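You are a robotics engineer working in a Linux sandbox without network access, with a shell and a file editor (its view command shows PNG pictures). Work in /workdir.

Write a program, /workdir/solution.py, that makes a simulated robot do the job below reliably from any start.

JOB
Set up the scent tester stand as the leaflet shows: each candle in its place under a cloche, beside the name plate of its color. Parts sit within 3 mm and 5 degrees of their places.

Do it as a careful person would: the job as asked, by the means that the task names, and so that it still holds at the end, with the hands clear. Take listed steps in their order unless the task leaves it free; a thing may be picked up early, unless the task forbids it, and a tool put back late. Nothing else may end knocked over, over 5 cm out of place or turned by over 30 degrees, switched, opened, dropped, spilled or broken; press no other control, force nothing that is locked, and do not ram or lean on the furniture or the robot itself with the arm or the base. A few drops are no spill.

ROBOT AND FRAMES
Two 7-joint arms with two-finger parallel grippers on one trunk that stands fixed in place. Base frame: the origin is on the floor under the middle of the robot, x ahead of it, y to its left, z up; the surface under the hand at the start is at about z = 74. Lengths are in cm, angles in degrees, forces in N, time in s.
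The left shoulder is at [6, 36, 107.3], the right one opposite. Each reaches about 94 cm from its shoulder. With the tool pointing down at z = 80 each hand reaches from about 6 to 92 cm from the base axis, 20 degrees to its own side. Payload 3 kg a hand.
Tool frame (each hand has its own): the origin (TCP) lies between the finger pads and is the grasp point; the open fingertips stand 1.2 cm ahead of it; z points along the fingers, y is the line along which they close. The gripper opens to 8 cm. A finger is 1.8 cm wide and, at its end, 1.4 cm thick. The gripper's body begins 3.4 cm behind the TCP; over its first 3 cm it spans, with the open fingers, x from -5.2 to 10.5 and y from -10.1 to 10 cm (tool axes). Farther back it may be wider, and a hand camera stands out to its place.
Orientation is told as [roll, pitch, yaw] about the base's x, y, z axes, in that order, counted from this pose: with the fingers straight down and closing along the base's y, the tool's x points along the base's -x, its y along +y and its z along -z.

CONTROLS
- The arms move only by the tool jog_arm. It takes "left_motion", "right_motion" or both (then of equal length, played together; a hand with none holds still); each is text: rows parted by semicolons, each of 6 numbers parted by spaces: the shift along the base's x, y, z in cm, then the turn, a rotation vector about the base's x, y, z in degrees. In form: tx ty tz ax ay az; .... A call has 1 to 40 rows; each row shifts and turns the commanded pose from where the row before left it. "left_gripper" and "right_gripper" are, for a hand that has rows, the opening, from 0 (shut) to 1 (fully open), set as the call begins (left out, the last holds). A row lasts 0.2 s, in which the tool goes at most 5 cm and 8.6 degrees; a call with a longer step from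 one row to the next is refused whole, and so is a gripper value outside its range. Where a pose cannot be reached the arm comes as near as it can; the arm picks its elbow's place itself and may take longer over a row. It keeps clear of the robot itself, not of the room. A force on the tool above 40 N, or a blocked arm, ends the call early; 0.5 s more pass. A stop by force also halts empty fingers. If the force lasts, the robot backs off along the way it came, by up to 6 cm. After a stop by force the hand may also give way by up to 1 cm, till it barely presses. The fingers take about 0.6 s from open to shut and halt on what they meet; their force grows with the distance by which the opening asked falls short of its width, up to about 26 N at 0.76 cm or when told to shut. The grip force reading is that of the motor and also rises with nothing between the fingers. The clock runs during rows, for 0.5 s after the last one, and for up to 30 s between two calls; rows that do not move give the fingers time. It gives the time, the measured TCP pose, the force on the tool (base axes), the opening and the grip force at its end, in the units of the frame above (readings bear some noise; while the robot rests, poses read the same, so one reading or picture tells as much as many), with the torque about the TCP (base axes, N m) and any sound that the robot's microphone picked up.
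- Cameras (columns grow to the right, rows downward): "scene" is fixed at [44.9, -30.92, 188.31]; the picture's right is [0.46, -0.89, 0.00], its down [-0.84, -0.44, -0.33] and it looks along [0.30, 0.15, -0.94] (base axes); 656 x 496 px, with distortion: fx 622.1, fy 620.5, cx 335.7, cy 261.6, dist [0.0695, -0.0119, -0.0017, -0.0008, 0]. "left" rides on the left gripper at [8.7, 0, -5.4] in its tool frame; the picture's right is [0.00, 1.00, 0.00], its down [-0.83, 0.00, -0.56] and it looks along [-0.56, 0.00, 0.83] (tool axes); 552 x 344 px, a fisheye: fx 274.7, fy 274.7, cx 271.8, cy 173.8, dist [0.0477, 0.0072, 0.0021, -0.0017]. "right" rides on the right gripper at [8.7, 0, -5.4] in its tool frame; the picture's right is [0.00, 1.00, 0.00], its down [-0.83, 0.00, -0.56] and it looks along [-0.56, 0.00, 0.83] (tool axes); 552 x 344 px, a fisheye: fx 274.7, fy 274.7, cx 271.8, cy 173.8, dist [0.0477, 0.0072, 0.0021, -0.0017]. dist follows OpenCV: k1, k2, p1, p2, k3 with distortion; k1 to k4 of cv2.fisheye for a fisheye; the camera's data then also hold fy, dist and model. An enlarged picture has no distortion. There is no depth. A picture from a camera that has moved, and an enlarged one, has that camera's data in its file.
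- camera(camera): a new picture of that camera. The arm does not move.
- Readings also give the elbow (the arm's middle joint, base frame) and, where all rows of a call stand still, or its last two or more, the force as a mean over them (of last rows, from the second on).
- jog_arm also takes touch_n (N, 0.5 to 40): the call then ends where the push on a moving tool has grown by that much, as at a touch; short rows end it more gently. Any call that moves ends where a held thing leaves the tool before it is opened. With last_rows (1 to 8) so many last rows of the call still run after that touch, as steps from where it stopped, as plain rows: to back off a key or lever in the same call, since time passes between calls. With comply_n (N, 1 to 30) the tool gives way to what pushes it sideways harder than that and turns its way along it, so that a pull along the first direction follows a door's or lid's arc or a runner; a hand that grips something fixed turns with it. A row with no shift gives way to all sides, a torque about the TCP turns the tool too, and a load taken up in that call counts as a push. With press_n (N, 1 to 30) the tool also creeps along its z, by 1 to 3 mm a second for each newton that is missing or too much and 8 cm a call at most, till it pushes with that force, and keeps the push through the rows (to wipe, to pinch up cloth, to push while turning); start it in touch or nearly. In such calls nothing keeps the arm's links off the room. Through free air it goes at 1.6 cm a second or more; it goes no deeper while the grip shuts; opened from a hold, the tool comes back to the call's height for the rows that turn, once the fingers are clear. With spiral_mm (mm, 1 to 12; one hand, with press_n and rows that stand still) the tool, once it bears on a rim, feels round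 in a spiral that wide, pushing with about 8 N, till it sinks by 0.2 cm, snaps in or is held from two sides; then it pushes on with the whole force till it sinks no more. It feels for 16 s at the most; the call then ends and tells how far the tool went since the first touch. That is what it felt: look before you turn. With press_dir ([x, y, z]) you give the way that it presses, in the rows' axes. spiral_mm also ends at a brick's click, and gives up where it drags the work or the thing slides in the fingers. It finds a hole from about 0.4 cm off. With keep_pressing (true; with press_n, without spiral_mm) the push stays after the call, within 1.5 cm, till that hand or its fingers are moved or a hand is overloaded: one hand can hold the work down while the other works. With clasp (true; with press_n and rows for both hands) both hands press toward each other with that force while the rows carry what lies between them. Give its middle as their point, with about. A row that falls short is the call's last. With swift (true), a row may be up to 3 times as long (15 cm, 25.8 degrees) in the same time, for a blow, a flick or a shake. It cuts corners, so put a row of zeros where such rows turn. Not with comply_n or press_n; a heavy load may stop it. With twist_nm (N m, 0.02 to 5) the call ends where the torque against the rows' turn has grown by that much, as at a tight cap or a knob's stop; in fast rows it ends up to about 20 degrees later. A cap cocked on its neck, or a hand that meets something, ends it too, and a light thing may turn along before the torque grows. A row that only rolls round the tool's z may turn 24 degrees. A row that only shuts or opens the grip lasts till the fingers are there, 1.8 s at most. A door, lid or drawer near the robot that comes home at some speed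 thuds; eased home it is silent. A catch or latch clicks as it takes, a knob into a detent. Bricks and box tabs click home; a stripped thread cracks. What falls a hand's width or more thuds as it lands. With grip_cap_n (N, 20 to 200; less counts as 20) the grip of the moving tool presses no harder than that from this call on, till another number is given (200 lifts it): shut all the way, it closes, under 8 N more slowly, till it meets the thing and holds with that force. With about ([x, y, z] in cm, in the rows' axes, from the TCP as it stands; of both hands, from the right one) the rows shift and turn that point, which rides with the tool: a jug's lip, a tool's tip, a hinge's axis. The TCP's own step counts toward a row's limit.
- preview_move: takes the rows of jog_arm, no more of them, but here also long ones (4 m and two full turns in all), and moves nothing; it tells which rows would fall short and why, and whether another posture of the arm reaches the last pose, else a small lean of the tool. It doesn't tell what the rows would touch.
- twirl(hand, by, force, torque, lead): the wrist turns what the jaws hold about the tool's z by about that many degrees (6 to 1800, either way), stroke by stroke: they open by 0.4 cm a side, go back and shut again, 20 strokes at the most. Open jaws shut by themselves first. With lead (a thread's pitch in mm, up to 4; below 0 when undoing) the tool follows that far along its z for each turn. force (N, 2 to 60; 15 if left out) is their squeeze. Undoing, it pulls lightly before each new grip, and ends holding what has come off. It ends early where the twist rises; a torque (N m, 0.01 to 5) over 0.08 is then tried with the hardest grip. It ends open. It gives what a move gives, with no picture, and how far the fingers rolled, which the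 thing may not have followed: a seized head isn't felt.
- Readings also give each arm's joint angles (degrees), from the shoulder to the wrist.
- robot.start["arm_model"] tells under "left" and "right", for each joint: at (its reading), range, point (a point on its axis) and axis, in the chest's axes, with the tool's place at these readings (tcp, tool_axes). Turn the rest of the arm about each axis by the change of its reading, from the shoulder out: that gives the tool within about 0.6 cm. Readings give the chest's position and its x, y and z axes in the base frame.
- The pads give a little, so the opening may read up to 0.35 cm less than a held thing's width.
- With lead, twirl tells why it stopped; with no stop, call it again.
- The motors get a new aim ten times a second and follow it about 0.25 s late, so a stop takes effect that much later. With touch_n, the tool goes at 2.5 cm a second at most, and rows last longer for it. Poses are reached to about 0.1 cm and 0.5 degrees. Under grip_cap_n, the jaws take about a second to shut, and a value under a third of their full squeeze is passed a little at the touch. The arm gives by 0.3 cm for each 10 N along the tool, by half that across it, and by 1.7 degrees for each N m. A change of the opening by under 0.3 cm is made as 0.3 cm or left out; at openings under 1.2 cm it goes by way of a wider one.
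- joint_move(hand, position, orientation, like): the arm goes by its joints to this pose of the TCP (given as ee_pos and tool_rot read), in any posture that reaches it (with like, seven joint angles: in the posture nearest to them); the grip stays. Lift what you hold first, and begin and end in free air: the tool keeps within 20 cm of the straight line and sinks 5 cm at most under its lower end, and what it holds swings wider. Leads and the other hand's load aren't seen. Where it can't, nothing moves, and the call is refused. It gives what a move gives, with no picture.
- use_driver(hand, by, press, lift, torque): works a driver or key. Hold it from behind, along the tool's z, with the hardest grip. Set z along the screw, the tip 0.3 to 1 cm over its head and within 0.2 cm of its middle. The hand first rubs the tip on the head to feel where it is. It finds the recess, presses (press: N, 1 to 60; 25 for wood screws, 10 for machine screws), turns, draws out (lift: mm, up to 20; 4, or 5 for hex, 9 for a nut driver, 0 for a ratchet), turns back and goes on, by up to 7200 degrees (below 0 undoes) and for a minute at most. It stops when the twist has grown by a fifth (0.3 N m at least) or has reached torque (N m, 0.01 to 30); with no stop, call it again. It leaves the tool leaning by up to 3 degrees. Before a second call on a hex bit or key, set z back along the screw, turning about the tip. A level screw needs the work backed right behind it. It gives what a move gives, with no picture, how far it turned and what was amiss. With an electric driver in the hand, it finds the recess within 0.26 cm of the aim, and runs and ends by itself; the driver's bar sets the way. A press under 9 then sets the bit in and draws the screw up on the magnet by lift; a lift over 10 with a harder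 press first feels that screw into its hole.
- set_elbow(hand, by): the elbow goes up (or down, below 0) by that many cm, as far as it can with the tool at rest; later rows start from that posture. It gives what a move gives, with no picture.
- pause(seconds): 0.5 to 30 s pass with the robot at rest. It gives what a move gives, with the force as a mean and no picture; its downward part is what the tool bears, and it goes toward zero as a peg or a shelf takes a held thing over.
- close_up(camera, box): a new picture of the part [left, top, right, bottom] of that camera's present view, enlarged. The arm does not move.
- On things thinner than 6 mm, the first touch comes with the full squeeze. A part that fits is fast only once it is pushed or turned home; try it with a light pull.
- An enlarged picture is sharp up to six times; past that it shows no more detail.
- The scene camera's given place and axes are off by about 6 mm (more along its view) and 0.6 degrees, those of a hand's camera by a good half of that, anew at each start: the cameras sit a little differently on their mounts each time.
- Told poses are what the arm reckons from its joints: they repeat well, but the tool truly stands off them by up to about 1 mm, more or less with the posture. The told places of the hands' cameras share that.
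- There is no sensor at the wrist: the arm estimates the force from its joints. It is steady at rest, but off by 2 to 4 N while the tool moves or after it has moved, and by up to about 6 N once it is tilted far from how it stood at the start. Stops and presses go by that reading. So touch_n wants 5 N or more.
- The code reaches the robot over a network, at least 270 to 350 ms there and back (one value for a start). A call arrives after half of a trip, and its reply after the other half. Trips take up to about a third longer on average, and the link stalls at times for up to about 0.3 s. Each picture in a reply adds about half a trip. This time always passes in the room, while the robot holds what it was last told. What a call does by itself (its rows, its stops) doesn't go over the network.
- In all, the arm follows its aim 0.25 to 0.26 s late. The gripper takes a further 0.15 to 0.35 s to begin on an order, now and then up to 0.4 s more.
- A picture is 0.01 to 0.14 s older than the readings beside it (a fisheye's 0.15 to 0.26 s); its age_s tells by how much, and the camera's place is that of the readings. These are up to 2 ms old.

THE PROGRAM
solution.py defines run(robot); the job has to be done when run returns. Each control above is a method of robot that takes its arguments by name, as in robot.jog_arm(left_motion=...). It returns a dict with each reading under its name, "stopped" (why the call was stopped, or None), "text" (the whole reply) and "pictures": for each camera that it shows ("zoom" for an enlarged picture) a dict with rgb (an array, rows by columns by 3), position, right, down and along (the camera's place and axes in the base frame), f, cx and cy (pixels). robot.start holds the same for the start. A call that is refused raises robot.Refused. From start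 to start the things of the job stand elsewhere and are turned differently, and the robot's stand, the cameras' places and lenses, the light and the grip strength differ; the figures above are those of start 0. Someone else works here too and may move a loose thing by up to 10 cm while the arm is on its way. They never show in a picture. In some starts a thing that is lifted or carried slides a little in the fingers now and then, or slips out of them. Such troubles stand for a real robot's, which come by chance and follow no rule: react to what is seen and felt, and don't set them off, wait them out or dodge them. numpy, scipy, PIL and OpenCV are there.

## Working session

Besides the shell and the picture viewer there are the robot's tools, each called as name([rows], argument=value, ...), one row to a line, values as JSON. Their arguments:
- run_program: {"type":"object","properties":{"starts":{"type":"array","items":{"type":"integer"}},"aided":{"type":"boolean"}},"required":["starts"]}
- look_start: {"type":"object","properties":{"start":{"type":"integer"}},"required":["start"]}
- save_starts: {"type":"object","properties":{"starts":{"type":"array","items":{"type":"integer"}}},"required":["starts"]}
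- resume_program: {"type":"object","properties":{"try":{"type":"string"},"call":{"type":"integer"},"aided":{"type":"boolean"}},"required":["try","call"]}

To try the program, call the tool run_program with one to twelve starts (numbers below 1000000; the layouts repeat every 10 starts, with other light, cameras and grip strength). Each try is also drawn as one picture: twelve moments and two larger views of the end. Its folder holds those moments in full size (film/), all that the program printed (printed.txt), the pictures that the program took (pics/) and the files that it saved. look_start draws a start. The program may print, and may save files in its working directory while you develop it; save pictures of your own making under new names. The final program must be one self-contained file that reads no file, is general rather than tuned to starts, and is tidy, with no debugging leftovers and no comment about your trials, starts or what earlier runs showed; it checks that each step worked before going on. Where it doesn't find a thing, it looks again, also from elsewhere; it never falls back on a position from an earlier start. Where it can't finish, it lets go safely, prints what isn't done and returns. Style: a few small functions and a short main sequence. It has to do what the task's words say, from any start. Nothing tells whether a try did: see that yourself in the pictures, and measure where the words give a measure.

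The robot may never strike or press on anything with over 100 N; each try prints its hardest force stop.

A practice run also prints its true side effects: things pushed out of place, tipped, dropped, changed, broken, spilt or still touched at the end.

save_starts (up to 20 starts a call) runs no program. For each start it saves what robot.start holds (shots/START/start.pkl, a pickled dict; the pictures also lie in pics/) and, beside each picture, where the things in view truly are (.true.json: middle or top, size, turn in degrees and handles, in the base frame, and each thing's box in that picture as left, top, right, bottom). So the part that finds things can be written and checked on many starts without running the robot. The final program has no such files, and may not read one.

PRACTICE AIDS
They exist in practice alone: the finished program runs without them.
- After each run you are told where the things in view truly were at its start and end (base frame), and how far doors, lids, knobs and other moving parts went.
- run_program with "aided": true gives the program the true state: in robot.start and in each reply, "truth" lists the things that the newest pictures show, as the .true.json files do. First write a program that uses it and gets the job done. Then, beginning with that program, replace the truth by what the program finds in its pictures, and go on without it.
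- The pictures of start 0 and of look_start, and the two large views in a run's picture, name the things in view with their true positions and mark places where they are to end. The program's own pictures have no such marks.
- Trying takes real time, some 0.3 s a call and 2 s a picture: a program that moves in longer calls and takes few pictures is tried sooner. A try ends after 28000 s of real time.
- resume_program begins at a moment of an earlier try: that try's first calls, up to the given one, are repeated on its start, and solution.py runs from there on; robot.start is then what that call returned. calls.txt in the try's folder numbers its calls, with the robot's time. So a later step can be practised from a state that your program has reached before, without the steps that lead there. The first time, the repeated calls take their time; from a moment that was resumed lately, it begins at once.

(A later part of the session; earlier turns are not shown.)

```bash
cd /workdir; ls; wc -l src/*.py
```

```text
build.py
devlog.py
dv.py
ed.py
ev.py
exp.py
exp2.py
exph.py
exph_mixed.py
fv.py
hl.sh
lg.sh
mk.sh
mo.py
mock.py
mv.py
pics
runs
shots
solution.py
src
src_031
src_033
src_035
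src_036
src_038
st.py
start0
stat.py
t1.py
t10.py
t11.py
t12.py
t13.py
t14.py
t15.py
t16.py
t17.py
t18.py
t2.py
t3.py
t4.py
t5.py
t6.py
t7.py
t8.py
t9.py
tmp
vt.py
x1.py
x2.py
xh.py
  247 src/a_geo.py
  128 src/b_fit.py
   99 src/c_search.py
  163 src/d_arm.py
  275 src/e_bench.py
  118 src/f_plan.py
  326 src/g_job.py
 1356 total
```

```bash
cd /workdir; cat src/a_geo.py src/b_fit.py
```

```text
"""Sets up the scent tester stand with two arms and their hand cameras. Lengths in cm, angles in degrees."""
from collections import namedtuple
from contextlib import suppress
from functools import lru_cache
from itertools import islice, product

import cv2
import numpy as np
from scipy.spatial.transform import Rotation

# ---------------------------------------------------------------- poses

HANDS = ("left", "right")
UP = np.array([0.0, 0.0, 1.0])
DOWN = np.diag([-1.0, 1.0, -1.0])  # the tool's axes with its fingers straight down


def rot(axes, angles):
    return Rotation.from_euler(axes, angles, degrees=True).as_matrix()


def pose(place=(0, 0, 0), axes=np.eye(3)):
    T = np.eye(4)
    T[:3, :3], T[:3, 3] = axes, place
    return T


def flat(x, y, z, yaw=0.0):
    return pose((x, y, z), rot("z", yaw))


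def twist(step):
    """The pose for a shift and a rotation vector."""
    return pose(step[:3], Rotation.from_rotvec(step[3:], degrees=True).as_matrix())


def shifted(T, by):
    return pose(T[:3, 3] + by, T[:3, :3])


def above(T, height):
    return shifted(T, height * UP)


def about(point, axis, angle):
    return pose(point) @ pose(axes=rot(axis, angle)) @ pose(-np.array(point))


def between(A, B):
    """Shift and rotation vector, in base axes, that take pose A to pose B."""
    return np.r_[B[:3, 3] - A[:3, 3], Rotation.from_matrix(B[:3, :3] @ A[:3, :3].T).as_rotvec(degrees=True)]


def moved(T, step):
    return pose(T[:3, 3] + step[:3], twist(step)[:3, :3] @ T[:3, :3])


def apply(T, points):
    return np.asarray(points) @ T[:3, :3].T + T[:3, 3]


def yaw_of(T):
    return np.degrees(np.arctan2(T[1, 0], T[0, 0]))


def norm(v):
    return np.linalg.norm(v, axis=-1)


def unit(v):
    return v / (norm(v)[..., None] + 1e-12)


inv = np.linalg.inv

# ---------------------------------------------------------------- the kit
# A part's origin is the middle of its foot; seen from the stand's front, x runs right, y back and z up.
# A solid is a row: middle, half sizes, 1 if it is an upright cylinder.


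def block(x, y, z):
    lo, hi = np.transpose([x, y, z])
    return np.r_[(lo + hi) / 2, (hi - lo) / 2, 0]


def drum(radius, z):
    return np.r_[0, 0, np.mean(z), radius, radius, (z[1] - z[0]) / 2, 1]


def loop(points):
    return list(zip(points, np.roll(points, -1, axis=0)))


def oblong(x, y, z, dx, dy):
    return np.array([(x + a * dx / 2, y + b * dy / 2, z) for a, b in ((-1, -1), (1, -1), (1, 1), (-1, 1))])


def ring(x, y, z, radius, n=20):
    a = np.arange(n) * 2 * np.pi / n
    radius *= 1 + (np.pi / n) ** 2 / 3
    return np.c_[x + radius * np.cos(a), y + radius * np.sin(a), np.full(n, z)]


def prism(outline, by):
    outline = np.array(outline, float)
    return loop(outline) + loop(outline + by) + list(zip(outline, outline + by))


def lathe(profile):
    """Points and normals of the surface that a profile of (radius, height) sweeps about z."""
    (r, z), (dr, dz) = ((profile[1:] + profile[:-1]) / 2).T, unit(np.diff(profile, axis=0)).T
    out = unit(ring(0, 0, 0, 1, 72))[:, None]
    return [(a[:, None] * out + b[:, None] * UP).reshape(-1, 3) for a, b in ((r, z), (dz, -dr))]


def arc(z, radius, rise, first, last):
    a = np.radians(np.linspace(first, last, 28))
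    return np.c_[radius * np.cos(a), z + rise * np.sin(a)]


class Shape:
    """Solids, which hide things and are kept clear of, and edges and round faces, which are fitted to pictures."""

    def __init__(self, solids, lines=(), profile=(), piece=1.2, faint=0.05):
        self.solids, self.faint = np.array(solids), faint
        self.skin = lathe(np.reshape(profile, (-1, 2)))
        self.pieces = []
        for a, b in lines:
            cuts = np.linspace(a, b, int(np.ceil(norm(b - a) / piece)) + 1)
            self.pieces += zip(cuts[:-1], cuts[1:])
        self.pieces = np.reshape(self.pieces, (-1, 2, 3))


def slab(dx, dy, dz, marks=(), piece=1.2):
    lines = prism(oblong(0, 0, 0, dx, dy), (0, 0, dz)) + [line for mark in marks for line in loop(mark)]
    return Shape([block((-dx / 2, dx / 2), (-dy / 2, dy / 2), (0, dz))], lines, piece=piece)


def pot(radius, height, rings):
    lines = [line for r, z in [(radius, 0), (radius, height), *rings] for line in loop(ring(0, 0, z, r))]
    return Shape([drum(radius, (0, height))], lines, np.linspace((radius, 0), (radius, height), 8))


GROOVE = np.array([12.0, 2.2, 0.5])  # where the right side's foot stands in the base
WELL = np.array([0.0, -8.6, 0.6])  # where the cup stands in the base
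LEDGE = (0, -10.1, 1.6)  # where the base has room for the header to wait
STEPS = ((0, -5.0, 4.0), (0, 1.72, 8.8))  # where the tiers lie on a side
NOTCH = (0, 6.6, 14.9)  # where the header's foot is on a side
SLOT = np.array([2.8, 0, 0.4])  # where the right plate stands in a tier
DISH = np.array([8.3, 0, 0.6])  # where the right candle stands in a tier

SIDE_OUTLINE = [(-8, 0), (-8, 4), (-6.07, 4), (-6.07, 5.4), (-3.95, 5.4), (-3.95, 4), (-1.44, 4), (-1.44, 8.8),
                (0.67, 8.8), (0.67, 10.2), (2.78, 10.2), (2.78, 8.8), (5.1, 8.8), (5.1, 18), (6.2, 18),
                (6.2, 16.3), (7, 16.3), (7, 18), (8, 18), (8, 0)]
HEADER_OUTLINE = [(-13.5, 4.6), (-13.5, 0), (-12.5, 0), (-12.5, 1.4), (-11.5, 1.4), (-11.5, 0), (11.5, 0), (11.5, 1.4),
                  (12.5, 1.4), (12.5, 0), (13.5, 0), (13.5, 4.6)]
LABEL = [(-2, 1.95), (2, 1.95), (2, 3.4), (-2, 3.4)]
SHAPES = {
    "base": slab(28, 22.4, 1.6, [oblong(x, GROOVE[1], 1.6, 1, 16.1) for x in (-12, 12)]
                 + [ring(0, WELL[1], 1.6, 1.9)], piece=2.0),
    "side": Shape([block((-0.45, 0.45), y, (0, z)) for y, z in (
        ((-8, 8), 4), ((-6.07, -3.95), 5.4), ((-1.44, 8), 8.8), ((0.67, 2.78), 10.2), ((5.1, 8), 16.3),
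        ((5.1, 6.2), 18), ((7, 8), 18))], prism([(-0.45, y, z) for y, z in SIDE_OUTLINE], (0.9, 0, 0))),
    "tier": slab(27, 5.8, 1.2, [mark for s in (-1, 1) for mark in (
        oblong(12 * s, 0, 1.2, 1, 2.3), oblong(SLOT[0] * s, 0, 1.2, 4.5, 0.44), ring(DISH[0] * s, 0, 1.2, 2, 16))]),
    "header": Shape(slab(27, 0.6, 4.6).solids, prism([(x, -0.3, z) for x, z in HEADER_OUTLINE], (0, 0.6, 0))),
    "plate": slab(4.4, 0.3, 4, [np.insert(LABEL, 1, y, axis=1) for y in (-0.15, 0.15)], piece=0.7),
    "candle": pot(1.9, 2.4, [(1.83, 2.4), (1.9, 0.72), (1.9, 1.92)]),
    "cup": pot(1.8, 3, [(1.53, 3)]),
    "cloche": Shape([drum(2.45, (0, 3.8)), drum(2, (3.8, 4.4)), drum(1.3, (4.4, 4.85)), drum(0.77, (4.85, 6.55))],
                    loop(ring(0, 0, 0, 2.3, 24)),
                    np.r_[np.linspace((2.41, 0), (2.41, 2.8), 9), arc(3.08, 2.41, 1.72, 0, 80),
                          arc(5.85, 0.76, 0.76, -55, 90)], faint=0.03),
    "side rack": slab(10, 18, 1.4),
    "plate rack": slab(12.6, 7.6, 1.2),
    "header rack": slab(28.4, 3.2, 1.6),
    "table": Shape([block((-99, 99), (-99, 99), (-9, 0))]),
}
LYING = {  # how these lie once they have fallen over, with their top toward +y; the cloche rests on its knob
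    "plate": pose((0, -2, 0.15), rot("x", -90)), "candle": pose((0, -1.2, 1.9), rot("x", -90)),
    "cloche": pose((0, -2.87, 3.55), rot("x", -118))}


def lies(T):
    return T[2, 2] < 0.7


def resting(kind, T):
    return LYING[kind] if lies(T) else np.eye(4)


def posture(kind, T):
    return f"lying {kind}" if lies(T) else kind


class Part:
    def __init__(self, kind, T=None, colour=None, shape=None):
        self.kind, self.T, self.colour = kind, T, colour
        self.shape = shape or SHAPES[kind]
        self.name = f"{colour} {kind}" if colour else kind
        self.round = kind in ("candle", "cloche", "cup")
        self.clear = kind == "cloche"
        self.route = []  # where it was last lifted from, and where it was bound

    def points(self, T=None):
        return apply(self.T if T is None else T, np.r_[self.shape.pieces[:, 0], self.shape.skin[0][::41]])


class Solids:
    """The solids of some parts, as they stand."""

    def __init__(self, parts):
        rows = [(apply(p.T, s[:3]), p.T[:3, :3], s[3:6], s[6]) for p in parts for s in p.shape.solids]
        self.middle, self.axes, self.half, self.round = (np.array(column) for column in zip(*rows))

    def local(self, points):
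        return (np.reshape(points, (1, -1, 3)) - self.middle[:, None]) @ self.axes

    def distances(self, points):
        """Signed distance from each solid to each point."""
        p = self.local(points)
        q = np.abs(p) - self.half[:, None]
        drums = self.round > 0
        q[drums, :, 0] = np.hypot(p[drums, :, 0], p[drums, :, 1]) - self.half[drums, :1]
        q[drums, :, 1] = -99
        return norm(np.maximum(q, 0)) + np.minimum(q.max(-1), 0)

    def distance(self, points):
        return self.distances(points).min(0)

    def room(self, balls):
        """The room between each solid and some balls."""
        return (self.distances(balls[:, :3]) - balls[:, 3]).min(1)

    def hide(self, eye, points, shrink=0.03):
        """Which points lie behind a solid, seen from the eye."""
        start = self.local(eye)
        ray = self.local(points) - start + 1e-9
        half = self.half[:, None] - shrink
        a, b = (-half - start) / ray, (half - start) / ray
        enter, leave = np.minimum(a, b).max(-1), np.maximum(a, b).min(-1)
        square, lead = (ray[..., :2] ** 2).sum(-1), -(ray * start)[..., :2].sum(-1)
        root = np.sqrt(np.maximum(lead ** 2 - square * ((start[..., :2] ** 2).sum(-1) - half[..., 0] ** 2), 0))
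        drums = self.round[:, None] > 0
        enter = np.where(drums, np.maximum(enter, (lead - root) / square), enter)
        leave = np.where(drums, np.minimum(leave, (lead + root) / square), leave)
        return ((0 < enter) & (enter < leave) & (enter < 1)).any(0)


# ---------------------------------------------------------------- fitting the kit's edges to pictures


class View:
    """A picture, the pose T of its camera, and the hands that may hide things in it."""

    def __init__(self, hand, picture, mount=np.eye(4), screens=()):
        self.hand, self.lens, self.screens = hand, picture, list(screens)
        self.told = pose(picture["position"], np.transpose([picture[k] for k in ("right", "down", "along")]))
        self.T = self.told @ mount
        self.image = cv2.GaussianBlur(picture["rgb"].astype(np.float32), (0, 0), 0.8)

    def project(self, points):
        lens, p = self.lens, apply(inv(self.T), points)
        if lens.get("model") == "fisheye":
            r = norm(p[..., :2]) + 1e-9
            t = np.arctan2(r, p[..., 2])
            scale = t * np.polyval([*lens["dist"][::-1], 1], np.minimum(t * t, 1.7)) / r
        else:
            scale = 1 / np.maximum(p[..., 2], 1e-3)
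        return p[..., :2] * scale[..., None] * [lens["f"], lens.get("fy", lens["f"])] + [lens["cx"], lens["cy"]]

    def holds(self, pixels, margin=3):
        return ((pixels > margin) & (pixels < np.array(self.image.shape[1::-1]) - 1 - margin)).all(-1)

    def sample(self, pixels, image=None):
        image = self.image if image is None else image
        rows = np.clip(pixels, -9, 9999).astype(np.float32).reshape(len(pixels), -1, 2)
        values = cv2.remap(image, rows, None, cv2.INTER_LINEAR, borderMode=cv2.BORDER_REPLICATE)
        return values.reshape(pixels.shape[:-1] + image.shape[2:])


def outline(part, eye):
    """Short pieces of a part's edges, and of its round faces where they turn away from the eye."""
    points, normals = part.shape.skin
    rays = unit(points - apply(inv(part.T), eye))
    grazing = np.flatnonzero(np.abs((rays * normals).sum(-1)) < 0.06)
    grazing = grazing[np.unique(np.round(points[grazing] / 0.5), axis=0, return_index=True)[1]]
    along = 0.2 * np.cross(normals[grazing], rays[grazing])
    return apply(part.T, np.r_[part.shape.pieces, np.stack([points[grazing] - along, points[grazing] + along], 1)])


def insight(view, part, solids):
    """How firmly the edges that a view would show fix a part's place, as a matrix."""
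    eye = view.T[:3, 3]
    pieces = outline(part, eye)
    middle = pieces.mean(1)
    shown = view.holds(view.project(middle)) & ~solids.hide(eye, middle)
    across = np.cross(pieces[:, 1] - pieces[:, 0], unit(middle - eye))[shown]
    return across.T @ unit(across)


def find_edges(view, part, solids, reach):
    """For each piece in sight: its middle, the direction across it, and the offsets and strengths of edges near it."""
    pieces = outline(part, view.T[:3, 3])
    ends = view.project(pieces)
    shown = view.holds(ends).all(-1) & (norm(ends[:, 1] - ends[:, 0]) > 1.5)
    shown[shown] = ~solids.hide(view.T[:3, 3], pieces[shown].mean(1))
    if not shown.any():
        return np.zeros((0, 3)), np.zeros((0, 3)), np.zeros((0, PEAKS)), np.zeros((0, PEAKS))
    pieces, middle = pieces[shown], pieces[shown].mean(1)
    line = view.project(np.linspace(pieces[:, 0], pieces[:, 1], 9, axis=1)[:, 1:-1])
    normal = unit(line[:, -1] - line[:, 0]) @ [[0, 1], [-1, 0]]
    slope = ((view.project(middle[:, None] + 0.01 * np.eye(3)) - view.project(middle)[:, None]) * normal[:, None]).sum(-1)
    scale = 100 * norm(slope)[:, None]
    width = int(reach * np.median(scale)) + PEAKS
    steps = np.arange(-width, width + 1.0)
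    profile = view.sample(line[:, :, None] + steps[:, None] * normal[:, None, None]).mean(1)
    change = norm((profile[:, 2:] - profile[:, :-2]) / (profile[:, 2:] + profile[:, :-2] + 30))
    before, here, after = change[:, :-2], change[:, 1:-1], change[:, 2:]
    offset = (steps[2:-2] + (after - before) / (2 * np.maximum(2 * here - before - after, 1e-9))) / scale
    strength = (here > before) * (here >= after) * here ** 2 / (here ** 2 + part.shape.faint ** 2)
    best = np.argsort(-strength / (1 + (offset / reach) ** 2), axis=1)[:, :PEAKS]
    sharp = BLUR / (0.7 * BLUR + 0.35 / scale)
    return middle, sharp * unit(slope), sharp * np.take_along_axis(offset, best, 1), np.take_along_axis(strength, best, 1)


def best_step(J, offset, strength, so_far, reach, starts):
    """The step that brings most pieces onto edges, by narrowing robust least squares from several starts."""
    steps = np.random.default_rng(0).normal(size=(starts, J.shape[1])) * np.linspace(0, 1.5, starts)[:, None]
    for width in np.geomspace(max(reach / 5, BLUR), BLUR, 10):
        miss = offset - (steps @ J.T)[..., None]
        belief = strength * np.exp(-0.5 * np.minimum(miss / width, 9) ** 2)
        support = belief.sum(-1)
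        weight = belief / (support[..., None] + 0.3) / width ** 2
        A = (J.T * weight.sum(-1)[:, None]) @ J + np.eye(J.shape[1])
        steps = np.linalg.solve(A, ((weight * offset).sum(-1) @ J - so_far)[..., None])[..., 0]
    best = np.argmax(np.log(support + 0.3).sum(-1) - 0.5 * norm(steps + so_far) ** 2)
    return steps[best], np.minimum(support[best], 1)


def fit(freedoms, parts, views, others=(), reach=1.0):
    """Moves parts and cameras till the parts' edges lie on those in the views. Gives the share that does, by part.

    A freedom is (things, spread) for things that each move alike in their own axes, or (things, spread, pivot)
    for things that move as one. The spread says how far each shift and turn may be expected to go.
    """
    so_far = np.zeros(6 * len(freedoms))
    for reach, starts in ((reach, 100), (min(reach, 0.4), 1), (0.2, 1)):
        rows, owners = [], []
        for view in views:
            solids = Solids([part for part in parts if not part.clear] + [*others, *view.screens])
            for part in parts:
                middle, across, offset, strength = find_edges(view, part, solids, reach)
                J = np.zeros((len(middle), len(freedoms), 6))
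                for k, (things, spread, *pivot) in enumerate(freedoms):
                    for thing in {part, view} & set(things):
                        T = pivot[0] if pivot else thing.T
                        turn = np.radians(np.cross(middle - T[:3, 3], across))
                        J[:, k] = np.c_[across @ T[:3, :3], turn @ T[:3, :3]] * spread * (1 if thing is part else -1)
                rows.append((J.reshape(len(J), len(so_far)), offset, strength))
                owners += [part] * len(J)
        if not owners:
            return dict.fromkeys(parts, 0.0)
        step, support = best_step(*map(np.concatenate, zip(*rows)), so_far, reach, starts)
        so_far += step
        for (things, spread, *pivot), u in zip(freedoms, step.reshape(-1, 6)):
            for thing in things:
                T = pivot[0] if pivot else thing.T
                thing.T = T @ twist(u * spread) @ inv(T) @ thing.T
    owned = {part: support[[owner is part for owner in owners]] for part in parts}
    return {part: values.sum() / (len(values) + 4) for part, values in owned.items()}


PEAKS = 6  # edges kept for each piece
BLUR = 0.05  # how far off an edge a piece may lie and still count
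```

```bash
cd /workdir; cat src/c_search.py src/d_arm.py
```

```text
# ---------------------------------------------------------------- searching the table

CELL = 0.4
GRID = np.stack(np.meshgrid(np.arange(53, 98, CELL), np.arange(-85, 65, CELL), [0.0], indexing="ij"), -1)[:, :, 0]
TINTS = {  # log of red to green, of blue to green and of green, each against the table's grey
    "base": (0.3, -0.25, -0.6), "tier": (0.2, -0.35, 0.42), "header": (-0.07, -0.1, -0.95),
    "purple": (0.28, 0.42, -0.1), "green": (-0.3, -0.54, 0.15), "yellow": (0.18, -0.95, 0.4), "pink": (0.43, 0.04, 0.1)}
FOOT = {"side": 0.5, "header": 0.6, "plate": 0.6}  # how high these stand in their racks
LEVELS = {"base": [1.5], "tier": [1.1], "candle": [2.3], "header": [2.6, 4.6], "plate": [1.4, 4.3], "lying plate": [0.25]}
YAWS = {"base": range(0, 180, 4), "tier": range(-90, 90, 3), "side": (-96, -90, -84), "header": range(-108, -71, 6),
        "plate": range(-120, -59, 15), "lying plate": range(0, 90, 10), "lying candle": range(0, 360, 20),
        "lying cloche": range(0, 360, 20)}
ALIKE = {"base": (0, 180), "lying plate": (0, 90, 180, 270)}  # turns that only a close fit tells apart


def in_sight(view, points):
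    pixels = view.project(points)
    return pixels, view.holds(pixels) & ~Solids(view.screens).hide(view.T[:3, 3], points).reshape(points.shape[:-1])


def likeness(view, tint, table):
    """For each pixel, how near its colour is to a tint."""
    logs = np.log(view.image + 4)
    pixels, shown = in_sight(view, GRID[::3, ::3] + table * UP)
    samples = view.sample(pixels, logs)[shown]
    grey = samples[np.argsort(np.abs(samples[:, 0] - samples[:, 2]))[:len(samples) // 2]]
    miss = (logs - np.median(grey, 0)) @ [[1, 0, 0], [-1, -1, 1], [0, 1, 0]] - tint
    return np.exp(-0.5 * norm(miss / [0.1, 0.07 + 0.2 * abs(tint[1]), 0.4]) ** 2).astype(np.float32)


def colouring(plate, views, solids, level):
    """How well the views show a plate's colour on its face, beside the label."""
    points, found = apply(plate.T, list(product(np.linspace(-1.6, 1.6, 5), [0], (0.9, 1.5, 3.7)))), [0]
    for view in views:
        pixels, shown = in_sight(view, points)
        found += list(view.sample(pixels, likeness(view, TINTS[plate.colour], level))[shown & ~solids.hide(view.T[:3, 3], points)])
    return np.mean(found)


def colour_scores(model, views, level, yaws):
    """For each yaw and place, how well a part's colour fills its body and stays out of its surroundings."""
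    images = [likeness(view, TINTS[model.colour or model.kind], level) for view in views]
    steps = np.arange(-45, 46) * CELL
    patch = np.stack(np.meshgrid(steps, steps, [0.0], indexing="ij"), -1)[:, :, 0]
    scores, heights = np.zeros((len(yaws), *GRID.shape[:2])), LEVELS[posture(model.kind, model.T)]
    for height in heights:
        sights = [in_sight(view, GRID + (level + height) * UP) for view in views]
        votes = sum(view.sample(pixels, image) * shown for view, image, (pixels, shown) in zip(views, images, sights))
        votes = votes / (sum(shown for _, shown in sights) + 0.3)
        for score, yaw in zip(scores, yaws):
            away = Solids([Part(model.kind, flat(0, 0, -height, yaw) @ model.T)]).distance(patch).reshape(patch.shape[:2])
            inside, around = away < 0.2, (away > 0.5) & (away < 1.7)
            score += cv2.filter2D(votes, -1, inside / inside.sum() - around / around.sum(), borderType=0)
    return scores / len(heights)


def edge_scores(model, views, level, yaws, area):
    """For each yaw and each place in an area, how well the pictures' edges run along a part's outline."""
    scores, counts = np.zeros((2, len(yaws), *GRID.shape[:2]))
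    for view in views:
        dy, dx = np.gradient(np.log(view.image + 15), axis=(0, 1))
        xx, xy, yy = (cv2.GaussianBlur(a.sum(-1), (0, 0), 0.8) for a in (dx * dx, dx * dy, dy * dy))
        grain = np.dstack([yy - xx, -2 * xy]) / (xx + yy + model.shape.faint ** 2)[..., None]
        shown = in_sight(view, GRID + (level + 3) * UP)[1] & area
        for (k, yaw), i, j in product(enumerate(yaws), *(range(0, size, 20) for size in area.shape)):
            tile = np.s_[i:i + 20, j:j + 20]
            if shown[tile].any():
                middle = GRID[tile].mean((0, 1))
                pieces = outline(Part(model.kind, flat(*middle[:2], level, yaw) @ model.T), view.T[:3, 3])
                run = np.diff(view.project(pieces), axis=1)[:, 0]
                angle, weight = 2 * np.arctan2(run[:, 1], run[:, 0]), shown[tile] * norm(run).sum()
                found = view.sample(view.project(GRID[tile][:, :, None] - middle + pieces.mean(1)), grain)
                scores[k][tile] += weight * (found * np.c_[np.cos(angle), np.sin(angle)]).sum(-1).mean(-1)
                counts[k][tile] += weight
    return scores / (counts + 30)


def leaning(T):
    """Poses of a plate that leans on something, about where it seems to stand or lie."""
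    return [above(T, 0.7) @ about((0, 0, 2), axis, angle) @ about((0, 0, 2), "y", turn)
            for axis, angle, turn in product("xz", (-24, 24), range(0, 360, 90 if lies(T) else 360))]


def search(model, views, level, others, near=None):
    """The likeliest poses, with scores, of a part that rests like the model on the others at some level, near a point."""
    under, over = (Solids(others).distance(GRID + (level + z) * UP).reshape(GRID.shape[:2]) for z in (-0.3, 1.5))
    area = (under < 0) & (over > 1.3) & (near is None or norm((GRID - near)[..., :2]) < 14)
    name, hits = posture(model.kind, model.T), []
    yaws = YAWS.get(name, [-90])
    scores = colour_scores(model, views, level, yaws) if name in LEVELS else edge_scores(model, views, level, yaws, area)
    scores *= area
    for _ in range(2):
        k, i, j = np.unravel_index(scores.argmax(), scores.shape)
        if scores.max() > 0.15:
            hits += [(flat(*GRID[i, j, :2], level, yaws[k] + turn) @ model.T, scores.max()) for turn in ALIKE.get(name, [0])]
        scores[:, norm(GRID - GRID[i, j]) < 3] = 0
    return hits


# ---------------------------------------------------------------- the arms

SHOULDER = {"left": np.array([6, 36, 107.3]), "right": np.array([6, -36, 107.3])}
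UPPER_ARM, FOREARM, SPAN = 32.66, 39.28, 71.6
CAMERA = np.array([8.7, 0, -5.4])  # in the tool's axes
GAZE = np.array([-0.42, 0, 0.907])  # the middle of the camera's view that the fingers leave free


def aimed(place, yaw=0.0, pitch=0.0):
    """A tool pose that points down, or by the pitch away from its camera's side."""
    return pose(place, rot("yz", (-pitch, yaw)) @ DOWN)


def bearing(T):
    """A tool pose as place, lean and yaw, in which it can be blended with another without winding up the wrist."""
    x, y, z, w = Rotation.from_matrix(T[:3, :3] @ DOWN).as_quat(canonical=True)
    yaw = 2 * np.degrees(np.arctan2(z, w))
    return np.r_[T[:3, 3], Rotation.from_matrix(rot("z", -yaw) @ T[:3, :3] @ DOWN).as_rotvec(degrees=True)[:2], yaw]


def borne(b):
    return pose(b[:3], rot("z", b[5]) @ twist([0, 0, 0, *b[3:5], 0])[:3, :3] @ DOWN)


def blend(A, B, shares):
    return [borne(bearing(A) * (1 - share) + bearing(B) * share) for share in shares]


def spaced(stops, pace, ease=False):
    """Poses that lead from the first of some stops through the others, at most pace cm apart."""
    marks = np.array([bearing(T) for T in stops])
    way = np.abs(np.diff(marks, axis=0))
    at = np.r_[0, np.cumsum(np.maximum(norm(way[:, :3]) / pace, (norm(way[:, 3:5]) + way[:, 5]) / min(8, 4 * pace)))]
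    shares = np.linspace(0, 1, int(at[-1] * (1.6 if ease else 1)) + 2)[1:]
    shares = np.sin(shares * np.pi / 2) ** 2 if ease else shares
    return [borne(b) for b in np.transpose([np.interp(shares * at[-1], at, column) for column in marks.T])]


def joints(hand, T):
    """Elbow, wrist centre and the direction from it to the tool's axis, for a raised elbow."""
    z = T[:3, 2]
    forearm = unit(T[:3, 3] - 20.7 * z - SHOULDER[hand])
    for _ in range(3):
        out = unit(forearm - (forearm @ z) * z)
        wrist = T[:3, 3] - 20.7 * z - 8.8 * out
        length, line = norm(wrist - SHOULDER[hand]), unit(wrist - SHOULDER[hand])
        along = min((length ** 2 + UPPER_ARM ** 2 - FOREARM ** 2) / (2 * length), UPPER_ARM)
        elbow = SHOULDER[hand] + along * line + np.sqrt(UPPER_ARM ** 2 - along ** 2) * unit(UP - line[2] * line)
        forearm = unit(wrist - elbow)
    return elbow, wrist, out


def wrist_turn(hand, T):
    ahead = joints(hand, T)[1] - SHOULDER[hand]
    return abs(bearing(T)[5] - np.degrees(np.arctan2(ahead[1], ahead[0])))


def reaches(hand, T, spare=0.3):
    elbow, wrist, out = joints(hand, T)
    forearm = unit(wrist - elbow)
    return (28 < norm(wrist - SHOULDER[hand]) < SPAN - spare and wrist[0] > 30 and forearm @ T[:3, 2] < 0.95
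            and T[:3, 2] @ unit(UP - forearm[2] * forearm) < -0.15 and wrist_turn(hand, T) < 145)


def drawn_in(hand, T):
    """The pose, brought nearer to the shoulder if it is out of reach."""
    for _ in range(4):
        line = joints(hand, T)[1] - SHOULDER[hand]
        T = shifted(T, -max(norm(line) - SPAN, 0) * unit(line * [1, 1, 0]))
    return T


@lru_cache(None)
def gripper(gap):
    """The left hand's shape for an opening, and balls (x, y, z, radius) that fill it."""
    fingers = [block((-0.9, 0.9), sorted(side * (gap / 2 + np.array(y))), z) for side in (-1, 1) for y, z in (
        ((0, 1.45), (-0.7, 1.2)), ((1, 2.1), (-1.6, -0.7)), ((1.2, 2.7), (-3.4, -1.6)))]
    body = [block((-2.3, 2.3), (-10.2, 10.2), (-10.5, -3.4)), block((-5.3, -2.3), (-1.9, 1.9), (-8, -4.1)),
            block((7, 11.3), (-1.5, 1.5), (-8.2, -4.5)), block((2.3, 7), (-1, 1), (-9.5, -7))]
    balls = [(*box[:3] + spot, r) for boxes, r in ((fingers, 0.3), (body, 0.9)) for box in boxes for spot in product(
        *(np.linspace(r - half, half - r, int(np.ceil((half - r) / r)) + 1) for half in box[3:6]))]
    balls += [(0, 0, z, 4.7) for z in (-13, -17, -21)] + [(0, 7, -13, 2.8), (0, -8, -10, 2.2)]
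    return Shape(fingers + body + [drum(4.7, (-26, -10.5))]), np.array(balls)


def arm_balls(hand, T, gap):
    """Balls that fill a hand and its arm; the right one mirrors the left."""
    (elbow, wrist, out), side = joints(hand, T), np.sign(SHOULDER[hand][1])
    fork, back = side * np.cross(T[:3, 2], out), unit(elbow - wrist)
    links = [wrist + a * back + b * fork for a in (0, 6, 12, 18) for b in (0, 7.8)] + [wrist + 4.4 * out]
    links += [*np.linspace(wrist + 22 * back, elbow, 4), *np.linspace(elbow, SHOULDER[hand], 5)]
    balls = gripper(round(gap, 1))[1]
    return np.r_[np.c_[apply(T, balls[:, :3] * [1, side, 1]), balls[:, 3]], np.c_[links, np.full(len(links), 5.4)]]


def apart(balls, others):
    return (norm(balls[:, None, :3] - others[:, :3]) - balls[:, 3:] - others[:, 3]).min()


class Arms:
    def __init__(self, robot):
        self.robot, self.readings = robot, robot.start
        self.mount = {hand: np.eye(4) for hand in HANDS}  # from a camera's told pose to its true one
        self.lens = {hand: View(hand, robot.start["pictures"][hand]) for hand in HANDS}
        self.seat = {hand: inv(self.tool(hand)) @ self.lens[hand].told for hand in HANDS}

    def tool(self, hand):
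        return pose(self.readings[f"{hand}_ee_pos"], rot("xyz", self.readings[f"{hand}_tool_rot"]) @ DOWN)

    def gap(self, hand):
        return self.readings[f"{hand}_finger_gap"]

    def balls(self, hand):
        return arm_balls(hand, self.tool(hand), self.gap(hand))

    def part(self, hand, T=None):
        return Part("hand", self.tool(hand) if T is None else T, shape=gripper(round(max(self.gap(hand), 0), 1))[0])

    def lens_at(self, hand, T):
        """A hand's view, without a new picture, for its tool at a pose."""
        self.lens[hand].T = T @ self.seat[hand] @ self.mount[hand]
        return self.lens[hand]

    def follow(self, hand, poses, gap=None, **options):
        """Takes the tool through the poses, one a row. Tells whether it got to the last without a stop."""
        if gap is not None:
            options[f"{hand}_gripper"] = float(np.clip(gap / 8, 0, 1))
        poses = [self.tool(hand), *poses]
        rows = [" ".join(f"{v:.4f}" for v in between(A, B)) for A, B in zip(poses, poses[1:])]
        for k in range(0, len(rows), 40):
            self.readings = self.robot.jog_arm(**{f"{hand}_motion": ";".join(rows[k:k + 40])}, **options)
            if self.readings["stopped"]:
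                return False
        miss = between(self.tool(hand), poses[-1])
        return norm(miss[:3]) < 0.6 and norm(miss[3:]) < 3

    def glide(self, hand, *legs, pace=3.0, **options):
        """Goes along some legs, each a pose or a list of poses, and comes to rest after each."""
        poses = [self.tool(hand)]
        for leg in legs:
            poses += spaced([poses[-1], *np.reshape(leg, (-1, 4, 4))], pace, ease=True)
        return self.follow(hand, [drawn_in(hand, T) for T in poses[1:]], **options)

    def set_gap(self, hand, gap, **options):
        self.follow(hand, [self.tool(hand)] * 7, gap, **options)
        return self.gap(hand)

    def shut(self, hand):
        self.follow(hand, [self.tool(hand)], 0)
        return self.gap(hand)

    def look(self, hand, at=None):
        """A picture from a hand, enlarged round some points if they are given."""
        screens = [self.part(each) for each in HANDS]
        if at is None:
            return View(hand, self.robot.camera(camera=hand)["pictures"][hand], self.mount[hand], screens)
        lens = self.lens_at(hand, self.tool(hand))
        pixels, size = lens.project(at), np.array(lens.image.shape[1::-1])
        low, high = np.clip(pixels.min(0) - 20, 0, size - 60), np.clip(pixels.max(0) + 20, 60, size)
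        reply = self.robot.close_up(camera=hand, box=[int(v) for v in (*low, *high)])
        return View(hand, reply["pictures"]["zoom"], self.mount[hand], screens)
```

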